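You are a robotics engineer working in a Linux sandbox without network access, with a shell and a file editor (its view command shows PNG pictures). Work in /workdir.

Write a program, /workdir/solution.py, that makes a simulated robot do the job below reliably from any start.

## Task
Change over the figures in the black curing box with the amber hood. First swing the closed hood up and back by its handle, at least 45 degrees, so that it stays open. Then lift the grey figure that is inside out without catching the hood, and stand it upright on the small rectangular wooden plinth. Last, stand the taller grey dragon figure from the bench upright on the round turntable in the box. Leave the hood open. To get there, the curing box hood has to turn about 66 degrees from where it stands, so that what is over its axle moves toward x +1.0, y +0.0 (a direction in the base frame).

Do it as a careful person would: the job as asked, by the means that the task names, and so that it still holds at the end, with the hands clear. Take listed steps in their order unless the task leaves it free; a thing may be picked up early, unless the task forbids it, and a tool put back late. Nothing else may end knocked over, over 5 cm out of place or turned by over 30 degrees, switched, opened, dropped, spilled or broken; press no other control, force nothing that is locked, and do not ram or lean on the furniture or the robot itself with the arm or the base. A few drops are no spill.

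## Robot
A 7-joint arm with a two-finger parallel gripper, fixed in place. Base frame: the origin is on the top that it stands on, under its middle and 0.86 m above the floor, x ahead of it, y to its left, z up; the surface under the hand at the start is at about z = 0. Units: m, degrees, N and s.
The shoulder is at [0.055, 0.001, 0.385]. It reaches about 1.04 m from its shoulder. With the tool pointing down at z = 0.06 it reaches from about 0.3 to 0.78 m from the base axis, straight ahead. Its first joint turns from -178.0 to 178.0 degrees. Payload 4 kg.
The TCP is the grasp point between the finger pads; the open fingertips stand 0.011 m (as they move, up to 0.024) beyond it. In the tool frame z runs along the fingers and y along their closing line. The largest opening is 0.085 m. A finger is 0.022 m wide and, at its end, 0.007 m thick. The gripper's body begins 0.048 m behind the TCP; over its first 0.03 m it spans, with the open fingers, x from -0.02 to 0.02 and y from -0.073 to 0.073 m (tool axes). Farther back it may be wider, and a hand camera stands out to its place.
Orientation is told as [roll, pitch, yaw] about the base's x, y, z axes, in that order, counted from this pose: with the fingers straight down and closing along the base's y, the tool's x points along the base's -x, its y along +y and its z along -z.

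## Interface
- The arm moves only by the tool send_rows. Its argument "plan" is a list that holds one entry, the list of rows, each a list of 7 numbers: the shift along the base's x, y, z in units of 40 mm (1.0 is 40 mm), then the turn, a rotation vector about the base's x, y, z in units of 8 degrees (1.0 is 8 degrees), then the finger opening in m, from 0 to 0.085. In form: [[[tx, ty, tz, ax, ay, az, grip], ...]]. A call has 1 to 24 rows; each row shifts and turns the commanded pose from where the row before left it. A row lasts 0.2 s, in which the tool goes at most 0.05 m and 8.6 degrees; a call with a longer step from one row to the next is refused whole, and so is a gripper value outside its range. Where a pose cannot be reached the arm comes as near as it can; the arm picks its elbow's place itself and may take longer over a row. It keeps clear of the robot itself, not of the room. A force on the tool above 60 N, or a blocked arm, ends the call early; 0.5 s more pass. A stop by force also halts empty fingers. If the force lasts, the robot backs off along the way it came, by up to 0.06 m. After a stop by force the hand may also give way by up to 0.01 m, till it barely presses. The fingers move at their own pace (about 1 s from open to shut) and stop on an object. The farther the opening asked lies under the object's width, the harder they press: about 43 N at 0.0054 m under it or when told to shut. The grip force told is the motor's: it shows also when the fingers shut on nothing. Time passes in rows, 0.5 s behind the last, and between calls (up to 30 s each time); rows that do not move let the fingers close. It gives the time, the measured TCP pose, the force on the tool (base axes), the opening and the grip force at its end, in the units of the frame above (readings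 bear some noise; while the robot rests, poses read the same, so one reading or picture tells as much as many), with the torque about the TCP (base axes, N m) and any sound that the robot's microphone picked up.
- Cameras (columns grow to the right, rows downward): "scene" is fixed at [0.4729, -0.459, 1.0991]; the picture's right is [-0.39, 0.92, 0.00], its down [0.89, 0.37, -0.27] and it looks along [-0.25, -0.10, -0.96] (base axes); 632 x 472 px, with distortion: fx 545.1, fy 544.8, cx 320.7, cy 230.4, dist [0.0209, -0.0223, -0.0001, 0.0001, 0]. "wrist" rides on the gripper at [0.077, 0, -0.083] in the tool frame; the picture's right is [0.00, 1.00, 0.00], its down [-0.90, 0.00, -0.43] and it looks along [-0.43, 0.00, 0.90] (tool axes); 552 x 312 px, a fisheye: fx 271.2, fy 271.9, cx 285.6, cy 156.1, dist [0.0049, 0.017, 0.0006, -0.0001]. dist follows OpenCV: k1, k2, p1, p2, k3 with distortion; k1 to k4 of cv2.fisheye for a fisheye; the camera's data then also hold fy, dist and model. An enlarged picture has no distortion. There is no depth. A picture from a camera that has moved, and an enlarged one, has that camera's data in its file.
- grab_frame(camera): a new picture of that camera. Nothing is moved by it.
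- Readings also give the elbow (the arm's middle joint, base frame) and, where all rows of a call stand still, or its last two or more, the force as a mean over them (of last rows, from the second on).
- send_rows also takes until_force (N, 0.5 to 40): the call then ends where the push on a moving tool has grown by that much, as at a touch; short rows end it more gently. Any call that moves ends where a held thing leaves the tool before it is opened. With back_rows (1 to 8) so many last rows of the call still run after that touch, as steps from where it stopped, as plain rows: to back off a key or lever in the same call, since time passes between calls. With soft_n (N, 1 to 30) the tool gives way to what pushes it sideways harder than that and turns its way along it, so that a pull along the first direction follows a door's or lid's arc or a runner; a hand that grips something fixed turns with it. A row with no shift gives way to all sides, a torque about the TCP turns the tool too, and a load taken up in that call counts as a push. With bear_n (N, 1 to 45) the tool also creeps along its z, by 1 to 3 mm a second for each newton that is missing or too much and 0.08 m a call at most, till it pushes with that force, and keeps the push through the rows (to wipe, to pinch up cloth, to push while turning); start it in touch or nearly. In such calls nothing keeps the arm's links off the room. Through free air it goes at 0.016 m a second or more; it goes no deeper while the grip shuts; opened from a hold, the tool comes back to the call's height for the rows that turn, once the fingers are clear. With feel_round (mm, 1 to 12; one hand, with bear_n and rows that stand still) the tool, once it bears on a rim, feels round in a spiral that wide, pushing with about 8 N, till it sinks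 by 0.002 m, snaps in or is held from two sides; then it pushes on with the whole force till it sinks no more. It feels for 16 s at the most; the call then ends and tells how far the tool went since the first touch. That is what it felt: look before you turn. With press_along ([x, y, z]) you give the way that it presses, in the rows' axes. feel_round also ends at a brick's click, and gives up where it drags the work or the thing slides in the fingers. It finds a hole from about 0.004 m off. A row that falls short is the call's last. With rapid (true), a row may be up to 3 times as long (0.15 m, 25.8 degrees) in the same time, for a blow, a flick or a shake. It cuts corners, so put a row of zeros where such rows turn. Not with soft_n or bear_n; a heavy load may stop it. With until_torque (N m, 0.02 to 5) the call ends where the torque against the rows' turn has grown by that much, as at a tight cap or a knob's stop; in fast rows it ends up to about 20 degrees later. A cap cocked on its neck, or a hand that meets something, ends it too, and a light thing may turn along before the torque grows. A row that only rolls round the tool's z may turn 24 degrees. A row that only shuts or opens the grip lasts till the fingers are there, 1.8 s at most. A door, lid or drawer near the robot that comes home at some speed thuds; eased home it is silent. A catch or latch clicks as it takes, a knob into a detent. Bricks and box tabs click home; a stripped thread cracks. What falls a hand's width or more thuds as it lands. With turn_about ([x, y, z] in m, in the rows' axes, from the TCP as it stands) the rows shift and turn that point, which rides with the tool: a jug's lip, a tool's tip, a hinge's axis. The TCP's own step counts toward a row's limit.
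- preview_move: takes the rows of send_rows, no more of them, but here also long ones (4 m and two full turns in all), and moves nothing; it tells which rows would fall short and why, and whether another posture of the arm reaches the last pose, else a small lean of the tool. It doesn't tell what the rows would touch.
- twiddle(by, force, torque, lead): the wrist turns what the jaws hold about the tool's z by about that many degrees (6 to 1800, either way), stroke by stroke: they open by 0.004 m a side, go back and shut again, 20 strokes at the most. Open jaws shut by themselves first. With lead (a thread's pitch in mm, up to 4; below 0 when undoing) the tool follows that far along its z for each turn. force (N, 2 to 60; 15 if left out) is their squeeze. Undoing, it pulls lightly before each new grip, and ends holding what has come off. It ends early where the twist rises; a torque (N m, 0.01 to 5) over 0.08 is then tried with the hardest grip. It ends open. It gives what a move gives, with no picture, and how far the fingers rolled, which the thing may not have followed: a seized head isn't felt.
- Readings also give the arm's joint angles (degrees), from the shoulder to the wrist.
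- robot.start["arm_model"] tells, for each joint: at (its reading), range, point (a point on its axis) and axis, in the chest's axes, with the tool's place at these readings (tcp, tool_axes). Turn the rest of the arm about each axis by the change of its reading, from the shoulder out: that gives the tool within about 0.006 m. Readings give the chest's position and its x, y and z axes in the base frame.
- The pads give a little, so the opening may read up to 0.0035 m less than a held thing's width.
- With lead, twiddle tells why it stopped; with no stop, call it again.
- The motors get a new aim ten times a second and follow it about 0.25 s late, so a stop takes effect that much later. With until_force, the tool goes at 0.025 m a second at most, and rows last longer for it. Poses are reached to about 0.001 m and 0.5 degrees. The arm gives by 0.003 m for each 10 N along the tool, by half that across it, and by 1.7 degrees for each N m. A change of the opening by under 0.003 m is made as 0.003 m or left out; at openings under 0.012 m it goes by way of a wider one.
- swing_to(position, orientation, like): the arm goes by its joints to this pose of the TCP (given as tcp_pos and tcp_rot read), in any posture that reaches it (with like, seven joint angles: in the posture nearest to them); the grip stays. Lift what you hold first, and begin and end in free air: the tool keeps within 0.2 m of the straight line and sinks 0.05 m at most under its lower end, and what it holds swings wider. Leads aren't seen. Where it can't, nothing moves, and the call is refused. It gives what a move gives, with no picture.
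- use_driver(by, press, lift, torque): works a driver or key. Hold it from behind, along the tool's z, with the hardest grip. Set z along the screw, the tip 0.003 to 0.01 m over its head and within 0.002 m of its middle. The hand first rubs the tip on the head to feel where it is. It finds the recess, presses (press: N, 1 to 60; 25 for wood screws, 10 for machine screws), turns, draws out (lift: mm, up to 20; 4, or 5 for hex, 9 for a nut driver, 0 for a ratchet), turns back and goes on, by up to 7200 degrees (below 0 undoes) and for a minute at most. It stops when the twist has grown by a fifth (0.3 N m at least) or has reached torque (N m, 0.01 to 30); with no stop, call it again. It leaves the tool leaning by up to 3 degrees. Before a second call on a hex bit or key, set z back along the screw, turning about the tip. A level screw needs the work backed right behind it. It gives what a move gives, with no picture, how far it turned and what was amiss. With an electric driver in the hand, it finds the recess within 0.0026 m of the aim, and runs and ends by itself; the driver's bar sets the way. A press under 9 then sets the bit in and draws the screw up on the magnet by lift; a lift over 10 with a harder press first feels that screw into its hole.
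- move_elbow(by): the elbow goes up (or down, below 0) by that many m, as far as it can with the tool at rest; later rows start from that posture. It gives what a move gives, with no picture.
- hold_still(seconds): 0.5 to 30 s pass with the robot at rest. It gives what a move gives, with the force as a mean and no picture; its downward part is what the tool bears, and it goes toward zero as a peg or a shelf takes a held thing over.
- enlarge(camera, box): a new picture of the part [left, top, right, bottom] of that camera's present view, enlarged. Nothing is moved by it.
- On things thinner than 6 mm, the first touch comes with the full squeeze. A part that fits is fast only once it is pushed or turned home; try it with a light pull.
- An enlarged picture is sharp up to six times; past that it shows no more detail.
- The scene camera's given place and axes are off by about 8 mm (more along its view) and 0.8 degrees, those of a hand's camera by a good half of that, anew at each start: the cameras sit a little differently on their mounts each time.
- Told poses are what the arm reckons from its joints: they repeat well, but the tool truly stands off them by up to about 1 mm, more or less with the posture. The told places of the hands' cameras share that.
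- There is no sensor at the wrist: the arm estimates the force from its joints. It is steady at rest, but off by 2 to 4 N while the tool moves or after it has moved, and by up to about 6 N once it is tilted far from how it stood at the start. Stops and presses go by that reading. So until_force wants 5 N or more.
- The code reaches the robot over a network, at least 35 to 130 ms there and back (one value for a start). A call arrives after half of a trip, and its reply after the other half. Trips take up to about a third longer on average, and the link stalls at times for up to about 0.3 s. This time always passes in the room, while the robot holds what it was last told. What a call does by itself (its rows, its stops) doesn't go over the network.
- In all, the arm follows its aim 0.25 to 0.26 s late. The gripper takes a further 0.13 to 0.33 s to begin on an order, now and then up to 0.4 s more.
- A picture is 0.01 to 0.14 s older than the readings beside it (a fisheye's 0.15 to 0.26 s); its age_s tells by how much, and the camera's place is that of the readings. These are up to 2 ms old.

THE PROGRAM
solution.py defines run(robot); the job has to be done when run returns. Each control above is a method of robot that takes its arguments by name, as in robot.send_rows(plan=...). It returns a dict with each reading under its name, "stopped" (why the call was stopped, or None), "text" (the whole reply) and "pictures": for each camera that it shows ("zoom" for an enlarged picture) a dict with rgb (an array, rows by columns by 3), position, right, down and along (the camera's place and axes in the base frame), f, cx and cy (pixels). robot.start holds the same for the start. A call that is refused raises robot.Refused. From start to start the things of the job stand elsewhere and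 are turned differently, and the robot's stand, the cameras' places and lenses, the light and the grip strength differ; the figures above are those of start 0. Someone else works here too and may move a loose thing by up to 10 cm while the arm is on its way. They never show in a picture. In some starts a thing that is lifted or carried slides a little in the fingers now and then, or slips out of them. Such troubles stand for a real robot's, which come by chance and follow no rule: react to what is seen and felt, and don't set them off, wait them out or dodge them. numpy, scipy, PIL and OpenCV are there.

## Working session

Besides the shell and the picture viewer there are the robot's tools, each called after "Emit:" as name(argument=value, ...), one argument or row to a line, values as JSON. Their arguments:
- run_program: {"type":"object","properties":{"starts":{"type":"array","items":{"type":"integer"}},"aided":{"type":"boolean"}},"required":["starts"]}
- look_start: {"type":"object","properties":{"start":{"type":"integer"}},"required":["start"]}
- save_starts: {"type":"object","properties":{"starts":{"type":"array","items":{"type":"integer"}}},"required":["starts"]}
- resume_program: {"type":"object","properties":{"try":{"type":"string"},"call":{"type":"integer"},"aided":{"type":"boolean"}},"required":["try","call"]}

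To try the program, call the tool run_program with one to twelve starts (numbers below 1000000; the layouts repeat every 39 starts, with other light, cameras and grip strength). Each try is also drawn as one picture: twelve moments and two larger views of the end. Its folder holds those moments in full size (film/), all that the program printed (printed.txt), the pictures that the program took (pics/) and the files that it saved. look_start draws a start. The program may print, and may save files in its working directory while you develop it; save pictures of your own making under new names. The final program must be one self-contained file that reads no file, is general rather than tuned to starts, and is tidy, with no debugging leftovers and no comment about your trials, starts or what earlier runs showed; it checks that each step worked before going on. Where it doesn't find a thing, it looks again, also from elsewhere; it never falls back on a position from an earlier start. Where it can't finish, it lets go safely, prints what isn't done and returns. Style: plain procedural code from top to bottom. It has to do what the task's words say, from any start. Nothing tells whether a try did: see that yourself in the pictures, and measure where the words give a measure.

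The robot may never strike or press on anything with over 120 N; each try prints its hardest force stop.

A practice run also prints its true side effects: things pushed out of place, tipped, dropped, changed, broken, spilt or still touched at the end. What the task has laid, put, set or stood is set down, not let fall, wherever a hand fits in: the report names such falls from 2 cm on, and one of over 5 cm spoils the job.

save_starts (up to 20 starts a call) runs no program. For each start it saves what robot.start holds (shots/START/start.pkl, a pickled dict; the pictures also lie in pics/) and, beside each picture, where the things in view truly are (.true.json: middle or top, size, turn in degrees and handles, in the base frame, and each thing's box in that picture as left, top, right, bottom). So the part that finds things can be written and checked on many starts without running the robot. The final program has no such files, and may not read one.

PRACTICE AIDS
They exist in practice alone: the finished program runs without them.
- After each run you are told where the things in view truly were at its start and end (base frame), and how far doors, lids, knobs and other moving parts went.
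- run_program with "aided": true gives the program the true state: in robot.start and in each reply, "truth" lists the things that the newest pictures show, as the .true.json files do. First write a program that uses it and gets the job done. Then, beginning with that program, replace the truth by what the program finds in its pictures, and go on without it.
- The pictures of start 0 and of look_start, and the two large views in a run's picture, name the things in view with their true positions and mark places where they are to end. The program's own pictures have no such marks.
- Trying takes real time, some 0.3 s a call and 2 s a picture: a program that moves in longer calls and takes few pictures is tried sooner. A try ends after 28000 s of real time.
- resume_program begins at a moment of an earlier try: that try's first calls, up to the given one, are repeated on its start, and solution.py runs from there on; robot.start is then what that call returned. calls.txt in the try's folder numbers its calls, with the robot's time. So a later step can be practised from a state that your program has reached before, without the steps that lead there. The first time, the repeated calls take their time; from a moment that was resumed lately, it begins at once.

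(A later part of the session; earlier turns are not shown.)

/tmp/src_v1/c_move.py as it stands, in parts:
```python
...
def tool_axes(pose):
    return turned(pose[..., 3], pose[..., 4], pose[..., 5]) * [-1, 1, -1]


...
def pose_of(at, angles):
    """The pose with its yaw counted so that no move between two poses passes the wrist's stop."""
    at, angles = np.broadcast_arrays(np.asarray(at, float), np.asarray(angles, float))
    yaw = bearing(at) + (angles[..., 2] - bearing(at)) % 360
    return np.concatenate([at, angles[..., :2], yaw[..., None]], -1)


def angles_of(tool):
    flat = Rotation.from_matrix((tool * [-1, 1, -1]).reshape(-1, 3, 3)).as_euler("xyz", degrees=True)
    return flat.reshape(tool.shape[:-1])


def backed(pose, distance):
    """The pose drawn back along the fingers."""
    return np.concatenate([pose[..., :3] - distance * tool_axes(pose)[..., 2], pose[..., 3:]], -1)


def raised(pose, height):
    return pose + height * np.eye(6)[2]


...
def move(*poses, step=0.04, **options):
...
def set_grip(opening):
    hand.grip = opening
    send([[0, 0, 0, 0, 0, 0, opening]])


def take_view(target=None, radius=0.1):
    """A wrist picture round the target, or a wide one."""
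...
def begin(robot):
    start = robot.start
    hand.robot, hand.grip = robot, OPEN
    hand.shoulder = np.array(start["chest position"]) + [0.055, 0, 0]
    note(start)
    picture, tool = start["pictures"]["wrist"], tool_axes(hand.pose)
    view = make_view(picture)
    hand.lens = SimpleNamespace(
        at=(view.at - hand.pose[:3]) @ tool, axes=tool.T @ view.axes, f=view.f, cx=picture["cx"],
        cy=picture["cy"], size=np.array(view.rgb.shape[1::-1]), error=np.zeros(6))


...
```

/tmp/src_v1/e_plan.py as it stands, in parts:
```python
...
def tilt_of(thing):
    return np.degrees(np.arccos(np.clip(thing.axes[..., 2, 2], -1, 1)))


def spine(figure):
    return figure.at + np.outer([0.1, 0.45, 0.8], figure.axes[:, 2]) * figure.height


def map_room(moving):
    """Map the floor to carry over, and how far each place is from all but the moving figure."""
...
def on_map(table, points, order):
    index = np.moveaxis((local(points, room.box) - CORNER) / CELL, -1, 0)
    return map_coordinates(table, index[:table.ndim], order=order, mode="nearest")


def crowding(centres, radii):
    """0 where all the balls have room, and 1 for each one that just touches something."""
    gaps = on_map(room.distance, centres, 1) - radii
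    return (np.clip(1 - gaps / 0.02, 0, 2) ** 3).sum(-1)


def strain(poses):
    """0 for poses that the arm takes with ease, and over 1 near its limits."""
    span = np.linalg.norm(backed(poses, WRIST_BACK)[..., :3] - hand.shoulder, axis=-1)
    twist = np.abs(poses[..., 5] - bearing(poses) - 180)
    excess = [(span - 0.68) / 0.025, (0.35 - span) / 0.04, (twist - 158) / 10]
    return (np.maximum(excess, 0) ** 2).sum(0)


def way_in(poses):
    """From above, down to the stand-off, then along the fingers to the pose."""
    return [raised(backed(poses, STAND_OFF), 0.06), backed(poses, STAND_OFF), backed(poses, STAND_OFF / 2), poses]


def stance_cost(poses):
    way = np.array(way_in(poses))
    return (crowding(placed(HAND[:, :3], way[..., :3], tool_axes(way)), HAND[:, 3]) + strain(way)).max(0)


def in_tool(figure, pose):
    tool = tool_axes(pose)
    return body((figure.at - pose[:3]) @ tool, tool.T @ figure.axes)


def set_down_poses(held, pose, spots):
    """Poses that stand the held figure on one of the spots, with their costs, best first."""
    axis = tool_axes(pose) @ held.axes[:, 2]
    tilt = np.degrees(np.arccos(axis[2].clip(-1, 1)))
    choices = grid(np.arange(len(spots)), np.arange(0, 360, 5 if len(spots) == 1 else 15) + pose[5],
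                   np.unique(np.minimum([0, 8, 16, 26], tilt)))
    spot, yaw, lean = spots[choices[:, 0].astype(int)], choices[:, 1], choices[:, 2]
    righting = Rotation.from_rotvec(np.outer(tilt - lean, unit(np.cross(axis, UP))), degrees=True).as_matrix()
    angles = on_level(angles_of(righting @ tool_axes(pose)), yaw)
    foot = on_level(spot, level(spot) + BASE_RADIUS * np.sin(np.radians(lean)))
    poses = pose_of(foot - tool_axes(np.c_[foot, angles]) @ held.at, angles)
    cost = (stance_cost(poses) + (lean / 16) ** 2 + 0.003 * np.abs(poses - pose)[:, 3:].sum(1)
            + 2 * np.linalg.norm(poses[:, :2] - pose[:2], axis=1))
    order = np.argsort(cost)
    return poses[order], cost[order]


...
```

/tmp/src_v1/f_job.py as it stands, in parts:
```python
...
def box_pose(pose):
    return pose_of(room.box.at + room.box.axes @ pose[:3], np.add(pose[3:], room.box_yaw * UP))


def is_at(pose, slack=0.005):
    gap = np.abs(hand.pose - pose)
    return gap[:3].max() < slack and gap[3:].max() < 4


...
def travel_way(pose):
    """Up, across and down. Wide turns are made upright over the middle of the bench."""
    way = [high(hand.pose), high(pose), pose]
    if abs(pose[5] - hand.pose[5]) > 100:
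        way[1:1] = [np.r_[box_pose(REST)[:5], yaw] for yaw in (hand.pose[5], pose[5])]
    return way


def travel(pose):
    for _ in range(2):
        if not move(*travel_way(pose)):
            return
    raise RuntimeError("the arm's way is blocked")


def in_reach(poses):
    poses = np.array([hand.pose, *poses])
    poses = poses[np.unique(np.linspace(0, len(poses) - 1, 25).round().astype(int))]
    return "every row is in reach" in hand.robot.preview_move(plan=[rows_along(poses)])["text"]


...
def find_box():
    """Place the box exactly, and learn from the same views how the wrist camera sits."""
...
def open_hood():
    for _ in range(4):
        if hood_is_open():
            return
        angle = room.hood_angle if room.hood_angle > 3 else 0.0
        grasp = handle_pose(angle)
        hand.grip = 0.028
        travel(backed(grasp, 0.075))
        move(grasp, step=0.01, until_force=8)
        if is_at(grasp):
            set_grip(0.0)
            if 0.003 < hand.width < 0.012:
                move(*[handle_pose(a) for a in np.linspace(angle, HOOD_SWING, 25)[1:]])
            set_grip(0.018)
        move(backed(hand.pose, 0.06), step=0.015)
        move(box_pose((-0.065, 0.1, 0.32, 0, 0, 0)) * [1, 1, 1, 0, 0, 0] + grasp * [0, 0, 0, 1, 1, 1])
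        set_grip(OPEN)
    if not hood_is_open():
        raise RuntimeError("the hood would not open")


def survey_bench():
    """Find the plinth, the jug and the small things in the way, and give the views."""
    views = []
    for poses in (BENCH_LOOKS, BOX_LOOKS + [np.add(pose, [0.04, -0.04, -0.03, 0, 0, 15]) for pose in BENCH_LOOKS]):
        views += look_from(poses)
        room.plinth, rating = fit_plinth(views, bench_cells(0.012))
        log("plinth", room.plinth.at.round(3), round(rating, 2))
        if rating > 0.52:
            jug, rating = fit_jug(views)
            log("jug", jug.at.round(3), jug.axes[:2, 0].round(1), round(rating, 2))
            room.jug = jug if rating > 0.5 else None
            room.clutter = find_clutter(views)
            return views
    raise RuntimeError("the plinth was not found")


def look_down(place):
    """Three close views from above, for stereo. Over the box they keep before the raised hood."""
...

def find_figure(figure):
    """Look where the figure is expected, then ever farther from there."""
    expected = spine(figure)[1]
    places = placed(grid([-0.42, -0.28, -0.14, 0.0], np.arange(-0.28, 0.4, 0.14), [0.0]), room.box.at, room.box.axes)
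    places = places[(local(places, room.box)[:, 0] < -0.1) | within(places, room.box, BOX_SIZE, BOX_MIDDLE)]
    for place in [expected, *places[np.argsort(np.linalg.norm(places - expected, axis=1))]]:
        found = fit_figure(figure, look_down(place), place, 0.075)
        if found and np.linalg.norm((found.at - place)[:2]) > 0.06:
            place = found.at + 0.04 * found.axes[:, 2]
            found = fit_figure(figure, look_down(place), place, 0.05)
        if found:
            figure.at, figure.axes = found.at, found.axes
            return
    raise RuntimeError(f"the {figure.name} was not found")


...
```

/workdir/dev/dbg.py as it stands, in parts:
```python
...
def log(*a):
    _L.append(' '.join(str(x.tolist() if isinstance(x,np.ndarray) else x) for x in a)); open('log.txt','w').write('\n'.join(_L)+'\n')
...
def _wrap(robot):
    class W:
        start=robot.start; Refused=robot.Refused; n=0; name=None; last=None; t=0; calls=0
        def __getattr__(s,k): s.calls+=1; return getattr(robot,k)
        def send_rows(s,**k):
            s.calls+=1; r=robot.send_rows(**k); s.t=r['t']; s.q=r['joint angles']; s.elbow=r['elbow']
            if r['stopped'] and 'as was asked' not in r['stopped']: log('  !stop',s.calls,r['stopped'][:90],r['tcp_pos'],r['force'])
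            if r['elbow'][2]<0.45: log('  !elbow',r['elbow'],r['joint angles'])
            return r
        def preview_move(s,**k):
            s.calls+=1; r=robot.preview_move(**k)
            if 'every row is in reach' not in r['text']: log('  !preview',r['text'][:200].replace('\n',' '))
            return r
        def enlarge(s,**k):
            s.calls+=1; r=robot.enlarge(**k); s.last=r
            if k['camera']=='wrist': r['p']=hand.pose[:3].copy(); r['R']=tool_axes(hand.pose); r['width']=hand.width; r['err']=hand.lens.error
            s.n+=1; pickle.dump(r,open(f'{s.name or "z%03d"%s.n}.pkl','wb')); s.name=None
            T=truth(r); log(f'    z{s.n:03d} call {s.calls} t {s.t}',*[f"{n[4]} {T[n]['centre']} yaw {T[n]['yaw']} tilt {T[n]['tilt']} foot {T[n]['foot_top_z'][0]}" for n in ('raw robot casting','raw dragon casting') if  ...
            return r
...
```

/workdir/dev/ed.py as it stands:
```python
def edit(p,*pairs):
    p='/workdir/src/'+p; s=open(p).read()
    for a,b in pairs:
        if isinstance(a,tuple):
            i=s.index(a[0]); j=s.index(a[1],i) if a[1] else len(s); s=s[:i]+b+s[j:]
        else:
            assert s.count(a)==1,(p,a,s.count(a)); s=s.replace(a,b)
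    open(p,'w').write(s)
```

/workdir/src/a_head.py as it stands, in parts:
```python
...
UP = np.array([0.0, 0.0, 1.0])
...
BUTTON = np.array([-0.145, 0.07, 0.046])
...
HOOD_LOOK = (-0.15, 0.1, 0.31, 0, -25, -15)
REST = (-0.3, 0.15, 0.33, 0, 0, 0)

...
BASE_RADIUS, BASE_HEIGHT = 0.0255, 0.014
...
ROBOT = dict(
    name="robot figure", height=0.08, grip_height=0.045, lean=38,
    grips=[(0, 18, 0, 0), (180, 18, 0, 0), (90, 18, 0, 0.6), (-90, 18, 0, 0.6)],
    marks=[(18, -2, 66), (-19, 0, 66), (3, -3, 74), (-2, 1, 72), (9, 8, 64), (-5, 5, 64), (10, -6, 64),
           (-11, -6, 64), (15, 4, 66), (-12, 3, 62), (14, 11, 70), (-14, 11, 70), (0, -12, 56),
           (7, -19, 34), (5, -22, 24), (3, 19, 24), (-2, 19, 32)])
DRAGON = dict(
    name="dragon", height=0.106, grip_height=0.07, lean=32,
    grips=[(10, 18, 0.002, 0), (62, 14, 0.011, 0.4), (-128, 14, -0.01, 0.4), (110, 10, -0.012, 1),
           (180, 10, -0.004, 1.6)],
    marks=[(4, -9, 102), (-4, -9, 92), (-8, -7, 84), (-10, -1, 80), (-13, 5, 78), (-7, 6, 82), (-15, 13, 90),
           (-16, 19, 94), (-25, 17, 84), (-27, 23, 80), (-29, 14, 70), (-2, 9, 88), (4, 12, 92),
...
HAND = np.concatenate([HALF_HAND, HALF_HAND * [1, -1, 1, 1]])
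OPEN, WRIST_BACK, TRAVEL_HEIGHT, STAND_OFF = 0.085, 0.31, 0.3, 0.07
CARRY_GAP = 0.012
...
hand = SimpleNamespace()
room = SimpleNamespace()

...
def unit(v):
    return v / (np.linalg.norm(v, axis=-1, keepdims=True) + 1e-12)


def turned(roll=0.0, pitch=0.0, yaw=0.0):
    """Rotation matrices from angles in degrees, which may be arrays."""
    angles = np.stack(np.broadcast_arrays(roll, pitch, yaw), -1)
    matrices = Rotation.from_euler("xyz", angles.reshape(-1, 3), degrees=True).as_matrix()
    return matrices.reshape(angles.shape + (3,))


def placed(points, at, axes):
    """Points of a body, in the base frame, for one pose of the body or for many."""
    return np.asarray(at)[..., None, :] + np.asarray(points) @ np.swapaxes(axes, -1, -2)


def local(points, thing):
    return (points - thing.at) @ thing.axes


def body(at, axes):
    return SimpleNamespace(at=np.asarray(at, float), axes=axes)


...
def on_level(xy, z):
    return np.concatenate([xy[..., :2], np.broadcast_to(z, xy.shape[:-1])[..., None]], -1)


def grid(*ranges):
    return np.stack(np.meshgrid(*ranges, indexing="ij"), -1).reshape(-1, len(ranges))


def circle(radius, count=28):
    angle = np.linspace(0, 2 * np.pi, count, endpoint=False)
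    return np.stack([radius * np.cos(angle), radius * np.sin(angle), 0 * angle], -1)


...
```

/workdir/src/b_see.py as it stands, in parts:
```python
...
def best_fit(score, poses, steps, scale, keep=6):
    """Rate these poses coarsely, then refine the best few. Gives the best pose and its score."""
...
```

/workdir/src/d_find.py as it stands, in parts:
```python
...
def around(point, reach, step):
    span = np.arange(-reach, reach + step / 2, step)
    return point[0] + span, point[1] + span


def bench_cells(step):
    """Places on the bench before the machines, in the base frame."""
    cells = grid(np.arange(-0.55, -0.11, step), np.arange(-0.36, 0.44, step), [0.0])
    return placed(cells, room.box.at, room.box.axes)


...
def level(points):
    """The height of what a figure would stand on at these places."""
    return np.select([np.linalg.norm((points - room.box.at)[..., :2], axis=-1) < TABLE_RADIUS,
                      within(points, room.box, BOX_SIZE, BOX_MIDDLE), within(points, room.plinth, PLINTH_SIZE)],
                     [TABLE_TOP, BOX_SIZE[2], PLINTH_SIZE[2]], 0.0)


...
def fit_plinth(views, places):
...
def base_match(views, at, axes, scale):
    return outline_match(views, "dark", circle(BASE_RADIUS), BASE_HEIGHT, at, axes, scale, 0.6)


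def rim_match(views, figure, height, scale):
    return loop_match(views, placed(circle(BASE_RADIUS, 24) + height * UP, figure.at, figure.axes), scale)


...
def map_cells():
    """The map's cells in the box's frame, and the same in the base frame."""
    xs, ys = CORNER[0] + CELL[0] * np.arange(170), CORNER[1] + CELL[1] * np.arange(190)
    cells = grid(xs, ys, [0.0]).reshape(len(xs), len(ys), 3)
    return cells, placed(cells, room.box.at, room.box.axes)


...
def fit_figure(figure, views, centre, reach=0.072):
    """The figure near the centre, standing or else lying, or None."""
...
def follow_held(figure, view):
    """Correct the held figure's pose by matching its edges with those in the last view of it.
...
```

```bash
cd /workdir/dev; python3 - <<'E'
from ed import edit
edit('e_plan.py',
(("def set_down_poses(",None),'''def in_room(held, pose):
    tool = tool_axes(pose)
    return body(pose[:3] + tool @ held.at, tool @ held.axes)


def set_down_poses(held, pose, spots):
    """Poses that stand the held figure on one of the spots, with their costs, best first.

    Its heavy base rights the figure, so it may be left a little tilted where room is short.
    """
    axis = in_room(held, pose).axes[:, 2]
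    tilt = tilt_of(in_room(held, pose))
    choices = grid(np.arange(len(spots)), np.arange(0, 360, 5 if len(spots) == 1 else 15) + pose[5],
                   np.unique(np.minimum([0, 8, 16, 24, 32], tilt)))
    spot, yaw, left = spots[choices[:, 0].astype(int)], choices[:, 1], choices[:, 2]
    righting = Rotation.from_rotvec(np.outer(tilt - left, unit(np.cross(axis, UP))), degrees=True).as_matrix()
    angles = on_level(angles_of(righting @ tool_axes(pose)), yaw)
    foot = on_level(spot, level(spot) + BASE_RADIUS * np.sin(np.radians(left)))
    poses = pose_of(foot - tool_axes(np.c_[foot, angles]) @ held.at, angles)
    cost = (stance_cost(poses) + (left / 16) ** 2 + 0.003 * np.abs(poses - pose)[:, 3:].sum(1)
            + 4 * np.linalg.norm(poses[:, :2] - pose[:2], axis=1))
    order = np.argsort(cost)
    return poses[order], cost[order]


def from_button(points):
    return np.linalg.norm((local(points, room.box) - BUTTON)[..., :2], axis=-1)


def free_spots(figure):
    """The nearest level places with room for the figure, well back from the bench's edge."""
    spots = grid(*around(figure.at, 0.24, 0.03), [0.0])
    spots = np.concatenate([[figure.goal.at], on_level(spots, level(spots))])
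    even = np.ptp(level(spots[:, None] + circle(0.032, 8)), axis=1) == 0
    roomy = on_map(room.distance, on_level(spots, level(spots) + 0.06), 1) > 0.045
    bare = on_map(room.floor, spots, 0) <= level(spots) + 0.001
    depth = local(spots, room.box)[:, 0]
    spots = spots[even & roomy & bare & (from_button(spots) > 0.07) & (depth > -0.43) & (depth < 0.01)]
    return spots[np.argsort(np.linalg.norm(spots - figure.at, axis=1))[:20]]


def grasp_poses(figure, spots):
    """Poses to take the figure in, with their costs, best first. A lying one is taken by its base."""
    if is_standing(figure):
        yaw, lean = grid(np.arange(0, 360, 4), figure.lean + np.arange(-14, 15, 7)).T
        turn, leeway, shift, extra = np.array(figure.grips).T
        facing = np.degrees(np.arctan2(figure.axes[1, 0], figure.axes[0, 0]))
        off = ((facing - yaw[:, None] - turn + 180) % 360 - 180) / leeway
        costs = np.minimum(0.7 * off ** 2, 6) + extra
        cost = costs.min(1) + ((lean - figure.lean) / 12) ** 2
        grip = figure.at + figure.grip_height * UP + turned(yaw=yaw)[:, :, 1] * shift[np.abs(off).argmin(1), None]
        poses = backed(pose_of(grip, np.c_[0 * yaw, -lean, yaw]), 0.005)
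    else:
        heading = np.degrees(np.arctan2(figure.axes[1, 2], figure.axes[0, 2]))
        yaw, lean = grid(np.add.outer([heading, heading + 180], [-8, 0, 8]).ravel(), np.arange(-42, 43, 6)).T
        poses = backed(pose_of(figure.at + 0.009 * figure.axes[:, 2], np.c_[0 * yaw, -lean, yaw]), 0.008)
        cost = 50 * (tool_axes(poses)[:, :, 2] @ figure.axes[:, 2] < -0.58) + 30 * (1 - np.abs(np.cos(np.radians(yaw - heading))))
    cost = cost + stance_cost(poses)
    best = np.argsort(cost)[:24]
    cost = cost[best] + [set_down_poses(in_tool(figure, pose), pose, spots)[1][0] for pose in poses[best]]
    return poses[best][np.argsort(cost)], np.sort(cost)


def lay_ways(figure, held, nodes, count):
    """Ways of the hand that take the figure's foot through the nodes, with their lengths and costs.

    The figure keeps as low as the things under it and beside the hand allow, so that it cannot fall far.
    """
    rim = placed(circle(BASE_RADIUS, 8), held.at, held.axes)
    core = held.at + np.outer([0.45, 0.8], held.axes[:, 2]) * figure.height
    balls = np.concatenate([HAND, np.c_[rim + 0.008 * held.axes[:, 2], [0.0] * 8], np.c_[core, [0.028] * 2]])
    ways = np.concatenate([np.linspace(nodes[:, k], nodes[:, k + 1], count, axis=1) for k in range(3)], 1)
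    feet, tools = ways[..., :3].copy(), tool_axes(ways)
    floor = on_map(room.floor, feet, 0)
    underside = np.concatenate([placed(rim, 0 * UP, tools)[..., 2], placed(core, 0 * UP, tools)[..., 2] - 0.026], -1)
    ways[..., :3] = on_level(feet - tools @ held.at, floor + CARRY_GAP - underside.min(-1))
    lifts = np.array([0, 0.012, 0.03, 0.05, 0.075, 0.11, 0.15])
    centres = placed(balls[:, :3], ways[..., :3], tools)
    costs = np.stack([0.25 * crowding(centres + lift * UP, balls[:, 3]) + lift + 10 * lift ** 2 for lift in lifts], -1)
    ways[..., 2] += lifts[costs.argmin(-1)]
    lengths = (np.linalg.norm(np.gradient(feet[..., :2], axis=1), axis=-1)
               + 0.001 * np.abs(np.gradient(ways[..., 3:], axis=1)).sum(-1))
    hazards = floor - level(feet) + np.clip(0.07 - from_button(feet), 0, 0.03) * 30
    drops = ways[..., 2] + underside.min(-1) - level(feet)
    return ways, np.cumsum(lengths, 1), drops, ((0.05 + costs.min(-1) + hazards + 0.1 * strain(ways)) * lengths).sum(1)


def carry_way(figure, held, ends):
    """The cheapest way to just over one of the end poses: on to a place with room, turn there, then on.

    Gives its poses and how many of them make up the next leg. A leg ends low over the ground.
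    """
    start, ends = (np.concatenate([p[..., :3] + tool_axes(p) @ held.at, p[..., 3:]], -1) for p in (hand.pose, ends))
    turning = np.concatenate([[start[:3]], ends[:, :3], bench_cells(0.05)])
    turning = turning[local(turning, room.box)[:, 0] > min(-0.45, local(start[:3], room.box)[0] - 0.001)]
    nodes = np.tile(start, (len(turning), len(ends), 4, 1))
    nodes[:, :, 2:] = ends[:, None]
    nodes[:, :, 1:3, :3] = turning[:, None, None]
    nodes = nodes.reshape(-1, 4, 6)
    for count, keep in ((12, 8), (60, 1)):
        ways, gone, drops, costs = lay_ways(figure, held, nodes, count)
        best = np.argsort(costs)[:keep]
        nodes = nodes[best]
    way, gone, drops = ways[best[0]], gone[best[0]], drops[best[0]]
    ramped = (way[:, 2] - 3 * np.maximum(np.abs(gone - gone[:, None]) - 0.008, 0)).max(1)
    drops += ramped - way[:, 2]
    way[:, 2] = ramped
    kept = np.diff((gone[-1] - gone) // 0.012, append=-1) != 0
    way, gone, low = way[kept], gone[kept], drops[kept] < CARRY_GAP + 0.014
    halts = np.append((low[:-1] & (gone[:-1] > 0.04) & (~low[1:] | (gone[:-1] > 0.16)) & (gone[-1] - gone[:-1] > 0.03)), True)
    log("way", round(costs[best[0]], 3), nodes[0, 1, :2].round(2), way[-1].round(3), "drop", drops.max().round(3), "leg", round(gone[halts.argmax()], 2), round(gone[-1], 2))
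    return np.concatenate([[raised(hand.pose, max(0.0, way[0, 2] - hand.pose[2]))], way]), halts.argmax() + 2
'''),
('''def spine(figure):''','''def is_standing(figure):
    return tilt_of(figure) < 45


def spine(figure):'''))

edit('f_job.py',
(("def find_figure(",None),'''def likely_places(figure):
    """Where the figure is expected, then whatever else stands on the bench and the box's top, nearest first."""
    expected = spine(figure)[1]
    cells = np.concatenate([map_cells()[1][room.clutter], placed(grid([-0.12, 0], [-0.05, 0.05], [0.0]).repeat(20, 0),
                                                                 room.box.at, room.box.axes)])
    cells = cells[local(cells, room.box)[:, 0] > -0.5]
    places = [expected]
    for _ in range(14):
        cells = cells[np.linalg.norm((cells - places[-1])[:, :2], axis=1) > 0.06]
        if not len(cells):
            break
        nearest = cells[np.linalg.norm(cells - expected, axis=1).argmin()]
        places.append(cells[np.linalg.norm(cells - nearest, axis=1) < 0.06].mean(0))
    return places


def find_figure(figure, places):
    """Look at these places in turn until the figure is seen. Says whether it was."""
    for place in places:
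        views = look_down(place)
        follow_plinth(views)
        found = fit_figure(figure, views, place)
        if found and np.linalg.norm((found.at - place)[:2]) > 0.055:
            found = fit_figure(figure, look_down(found.at), found.at)
        if found:
            vars(figure).update(vars(found))
            return True
    return False


def first_guess(views):
    """Where the bench's views show a round black base."""
    def score(places, scale):
        return base_match(views, on_level(places, 0.0), np.eye(3), scale)

    return on_level(best_fit(score, bench_cells(0.006)[:, :2], [0.006, 0.006], 0.004)[0], 0.0)


def has_moved(figure):
    """A last look, from the stand-off, for the rim of the figure's base."""
    view = take_view(figure.at, 0.08)
    feet = body(on_level(grid(*around(figure.at, 0.006, 0.001)), figure.at[2]), figure.axes)
    rating = (rim_match([view], feet, 0.0, 0.0015) + rim_match([view], feet, BASE_HEIGHT, 0.0015)).max()
    log("last look", round(rating, 2))
    return rating < 0.15


def is_holding():
    return hand.grip == 0 and hand.width > 0.004 and hand.squeeze > 5


def let_go():
    set_grip(OPEN)
    hand.load = None
    move(backed(hand.pose, STAND_OFF), step=0.015)


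def pick_up(figure, spots):
    """Grip the figure. Says whether it is held."""
    poses, costs = grasp_poses(figure, spots)
    untried = (pose for pose in poses[costs < 25] if not any(
        np.abs((pose - tried) * [1000, 1000, 1000, 1, 1, 1]).max() < 10 for tried in figure.tried))
    grasp = next((pose for pose in untried if in_reach(travel_way(way_in(pose)[0]) + way_in(pose))), None)
    if grasp is None:
        raise RuntimeError(f"there is no room to take the {figure.name}")
    log("grasp", grasp.round(3), "rel", round((np.degrees(np.arctan2(figure.axes[1, 0], figure.axes[0, 0])) - grasp[5] + 180) % 360 - 180), costs[:2].round(2), costs[[np.array_equal(p, grasp) for p in poses]].round(2))
    travel(way_in(grasp)[0])
    if move(backed(grasp, STAND_OFF), step=0.02) or has_moved(figure):
        return False
    figure.tried.append(grasp)
    move(grasp, step=0.008, until_force=7)
    if is_at(grasp):
        figure.last_seen = take_view(), body(figure.at, figure.axes)
        log("pregrip", figure.name, figure.at.round(4), figure.axes.round(3))
        set_grip(0.0)
        log("closed", hand.width, hand.squeeze)
        if is_holding():
            hand.load = figure
            return True
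    let_go()
    return False


def touch_down(height):
    """Lower the hand until what it holds bears on something, which is expected at this height."""
    for _ in range(2):
        move(raised(hand.pose, height - hand.pose[2] - 0.06), step=0.0025, until_force=6)
        log("touch", round(1000 * (hand.pose[2] - height)), hand.width)
        if hand.pose[2] < height + 0.005 or not is_holding():
            break


def carry(figure, spots):
    """Carry the gripped figure to one of the spots, leg by leg, and set it down.

    If it has shifted much in the fingers, it is set down nearby, to be gripped anew.
    """
    held = gripped = in_tool(figure, hand.pose)
    move(raised(hand.pose, CARRY_GAP), step=0.006)
    for legs_left in range(14, -1, -1):
        view = take_view()
        vars(figure).update(vars(in_room(held, hand.pose)))
        log("at", hand.pose.round(3), hand.width, round(hand.squeeze))
        if not is_holding():
            return let_go()
        recognised = follow_held(figure, view)
        held = in_tool(figure, hand.pose)
        slide = local(np.zeros(3), held)[2] - local(np.zeros(3), gripped)[2]
        if spots is None and (not recognised or slide > 0.016 or held.axes[:, 2] @ gripped.axes[:, 2] < 0.94):
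            spots = free_spots(figure)
            log("loose grip", round(slide, 3), spots[:1].round(2))
        if figure.goal is room.plinth and follow_plinth([view]):
            map_room(figure)
        ends = set_down_poses(held, hand.pose, figure.goal.at[None] if spots is None else spots)[0]
        gaps = np.abs(ends[:8] - hand.pose)
        there = (gaps[:, :2].max(1) < (0.005 if spots is None else 0.02)) & (gaps[:, 3:].max(1) < 9)
        if there.any() or not legs_left:
            break
        ways = (carry_way(figure, held, ends[k:k + 2]) for k in range(0, 24, 2))
        leg = next((way[:count] for way, count in ways if in_reach(way)), None)
        if leg is None:
            break
        move(*leg, step=0.02)
    touch_down(ends[there.argmax(), 2] if there.any() else hand.pose[2] - figure.at[2] + level(figure.at))
    figure.tried.clear()
    let_go()


def follow_plinth(views):
    """Says whether these views show that the plinth has been moved, and notes its new place."""
    plinth, rating = fit_plinth(views, grid(*around(room.plinth.at, 0.11, 0.012), [0.0]))
    moved = rating > 0.55 and np.linalg.norm(plinth.at - room.plinth.at) > 0.006
    if rating > 0.4: log("  plinth now", (1000 * (plinth.at - room.plinth.at)).round(), round(rating, 2))
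    if moved:
        vars(room.plinth).update(vars(plinth))
    return moved


def is_placed(figure):
    return is_standing(figure) and np.linalg.norm((figure.at - figure.goal.at)[:2]) < 0.015


def put_in_place(figure):
    """Move the figure until a look shows it upright in its place. If it has fallen, stand it up first."""
    for _ in range(8):
        if not find_figure(figure, likely_places(figure)):
            raise RuntimeError(f"the {figure.name} was not found")
        if is_placed(figure):
            return
        map_room(figure)
        spots = None if is_standing(figure) else free_spots(figure)
        if pick_up(figure, figure.goal.at[None] if spots is None else spots):
            carry(figure, spots)
            if is_placed(figure) and find_figure(figure, [figure.at]) and is_placed(figure):
                return
        survey_bench()
    raise RuntimeError(f"the {figure.name} could not be set in its place")


def run(robot):
    begin(robot)
    to_do = ["open the hood", "stand the robot figure on the plinth", "stand the dragon on the turntable"]
    try:
        find_box()
        open_hood()
        to_do.pop(0)
        views = survey_bench()
        robot_figure = SimpleNamespace(**ROBOT, at=room.box.at, axes=np.eye(3), goal=room.plinth, tried=[])
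        dragon = SimpleNamespace(**DRAGON, at=first_guess(views), axes=np.eye(3), goal=room.box, tried=[])
        room.figures = [robot_figure, dragon]
        find_figure(dragon, likely_places(dragon))
        put_in_place(robot_figure)
        to_do.pop(0)
        survey_bench()
        put_in_place(dragon)
        to_do = ["make sure that the robot figure still stands and the hood is still open"]
        put_in_place(robot_figure)
        open_hood()
        travel(box_pose(REST))
    except (RuntimeError, robot.Refused) as problem:
        if hand.load:
            touch_down(hand.pose[2] - CARRY_GAP)
        if hand.grip == 0:
            let_go()
        print(f"Stopped, since {problem}. Not done: {'; '.join(to_do)}.")
'''),
('''        room.plinth, rating = fit_plinth(views, bench_cells(0.012))
        log("plinth", room.plinth.at.round(3), round(rating, 2))
        if rating > 0.52:
''','''        plinth, rating = fit_plinth(views, bench_cells(0.012))
        log("plinth", plinth.at.round(3), round(rating, 2))
        if rating > 0.52:
            vars(room.plinth).update(vars(plinth))
'''),
('''        move(box_pose((-0.065, 0.1, 0.32, 0, 0, 0)) * [1, 1, 1, 0, 0, 0] + grasp * [0, 0, 0, 1, 1, 1])
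''','''        move(np.r_[room.box.at + room.box.axes @ BESIDE_HOOD, grasp[3:]])
'''))
edit('a_head.py',("REST = (","BESIDE_HOOD = (-0.065, 0.1, 0.32)\nREST = ("),("room = SimpleNamespace()","room = SimpleNamespace(plinth=SimpleNamespace())"))
edit('c_move.py',("hand.robot, hand.grip = robot, OPEN","hand.robot, hand.grip, hand.load = robot, OPEN, None"))
s=open('dbg.py').read()
s=s.replace("""if n in T and hand.grip==0])""","""if n in T and hand.grip==0],*([f"tt {T['curing box turntable top']['yaw']}"] if 'curing box turntable top' in T else []))""")
s=s.replace("""if r['elbow'][2]<0.45: log('  !elbow',r['elbow'],r['joint angles'])""","""if r['elbow'][2]<s.low-0.02: s.low=r['elbow'][2]; log('  !elbow',r['elbow'],r['joint angles'])""").replace("t=0; calls=0","t=0; calls=0; low=0.45")
open('dbg.py','w').write(s)
E
cd ..; dev/mk.sh; cat dev/t11.py | head -50
```

```text
1170 solution.py
from h import *
import h
ims=[]
for s in STARTS2:
    V,T,e=dataset2(s); S=[V[f's{i}'] for i in range(4)]; y0=T['curing box hood']['pivot'][1]
    set_box(np.array([0.465,y0,0])); room.hood_angle=71.5; hand.shoulder=np.array([0.055,0,0.385]); hand.grip=0
    t=time.time(); room.plinth,q=fit_plinth(S,bench_cells(0.012)); room.jug,qj=fit_jug(S); room.clutter=find_clutter(S); c0=room.clutter.copy(); g=first_guess(S); t1=time.time()-t
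    def fig(F,n): d=T[n]; return SimpleNamespace(**F,at=np.r_[d['centre'][:2],d['foot_top_z'][0]],axes=turned(yaw=d['yaw']),failed=[])
    room.figures=[fig(ROBOT,'raw robot casting'),fig(DRAGON,'raw dragon casting')]
    print(s,'pl',round(q,2),'jug',room.jug.axes[:2,0].round(1),round(qj,2),'guess',mm(g-room.figures[1].at),round(t1,1))
    for F in room.figures:
        t=time.time(); map_room(F); t1=time.time(); P,C=grasp_poses(F,goal_of(F)); t2=time.time(); hand.pose=P[0]; held=in_tool(F,P[0]); E,CE=set_down_poses(held,P[0],goal_of(F)); hand.pose=raised(P[0],CARRY_GAP); way=carry_way(F,held,E[:3]); t3=time.time()
        foot=way[:,:3]+tool_axes(way)@held.at
        print('   ',F.name[:3],'grasp',P[0,4:].round(),'rel',round((np.degrees(np.arctan2(F.axes[1,0],F.axes[0,0]))-P[0,5]+180)%360-180),C[0].round(2),'end',way[-1,4:].round(),CE[0].round(2),'z',(foot[:,2]*1000).round().astype(int).tolist(),np.round([t1-t,t2-t1,t3-t2],1))
        top=(room.distance==0).sum(2); im=cv2.applyColorMap(np.uint8(np.clip(top*5,0,255)),cv2.COLORMAP_TURBO); im[c0&~room.clutter]//=2; im=cv2.resize(im,None,fx=2,fy=2,interpolation=0)
        px=lambda p:tuple(np.int32(((local(p,room.box)-CORNER)/CELL*2)[[1,0]]+1).tolist())
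        for f,w in zip(foot,way): cv2.circle(im,px(f),2,(255,255,255),-1); cv2.line(im,px(f),px(w[:3]+tool_axes(w)@[0.1,0,-0.1]),(200,200,200),1)
        ims.append(im); F.at=on_level(goal_of(F)[0],level(goal_of(F)[0]))
mont(ims,4)
```

```bash
cd /workdir; ls; wc -l src/*.py; cat dev/mk.sh dev/dbg.py
```

```text
dev
pics
runs
shots
solution.py
src
start0
  123 src/a_head.py
  154 src/b_see.py
  106 src/c_move.py
  238 src/d_find.py
  191 src/e_plan.py
  328 src/f_job.py
 1140 total
#!/bin/sh
cd /workdir; cat src/[a-z]_*.py dev/dbg.py "$@" > solution.py; python3 -m pyflakes solution.py 2>/dev/null; python3 -c "import ast;ast.parse(open('solution.py').read())"; wc -l solution.py

# ---- dev only
import pickle, time as _time
_L=[]
def log(*a):
    _L.append(' '.join(str(x.tolist() if isinstance(x,np.ndarray) else x) for x in a)); open('log.txt','w').write('\n'.join(_L)+'\n')
def truth(r): return {t['name']:t for t in r.get('truth',[])}
def _wrap(robot):
    class W:
        start=robot.start; Refused=robot.Refused; n=0; name=None; last=None; t=0; calls=0; low=0.45
        def __getattr__(s,k): s.calls+=1; return getattr(robot,k)
        def send_rows(s,**k):
            s.calls+=1; r=robot.send_rows(**k); s.t=r['t']; s.q=r['joint angles']; s.elbow=r['elbow']
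            if r['stopped'] and 'as was asked' not in r['stopped']: log('  !stop',s.calls,r['stopped'][:90],r['tcp_pos'],r['force'])
            if r['elbow'][2]<s.low-0.02: s.low=r['elbow'][2]; log('  !elbow',r['elbow'],r['joint angles'])
            return r
        def preview_move(s,**k):
            s.calls+=1; r=robot.preview_move(**k)
            if 'every row is in reach' not in r['text']: log('  !preview',r['text'][:200].replace('\n',' '))
            return r
        def enlarge(s,**k):
            s.calls+=1; r=robot.enlarge(**k); s.last=r
            if k['camera']=='wrist': r['p']=hand.pose[:3].copy(); r['R']=tool_axes(hand.pose); r['width']=hand.width; r['err']=hand.lens.error
            s.n+=1; pickle.dump(r,open(f'{s.name or "z%03d"%s.n}.pkl','wb')); s.name=None
            T=truth(r); log(f'    z{s.n:03d} call {s.calls} t {s.t}',*[f"{n[4]} {T[n]['centre']} yaw {T[n]['yaw']} tilt {T[n]['tilt']} foot {T[n]['foot_top_z'][0]}" for n in ('raw robot casting','raw dragon casting') if n in T and hand.grip==0],*([f"tt {T['curing box turntable top']['yaw']}"] if 'curing box turntable top' in T else []))
            return r
    return W()
_run=run
def run(robot):
    np.set_printoptions(suppress=True); _run(_wrap(robot)); log('end',hand.robot.t)
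```

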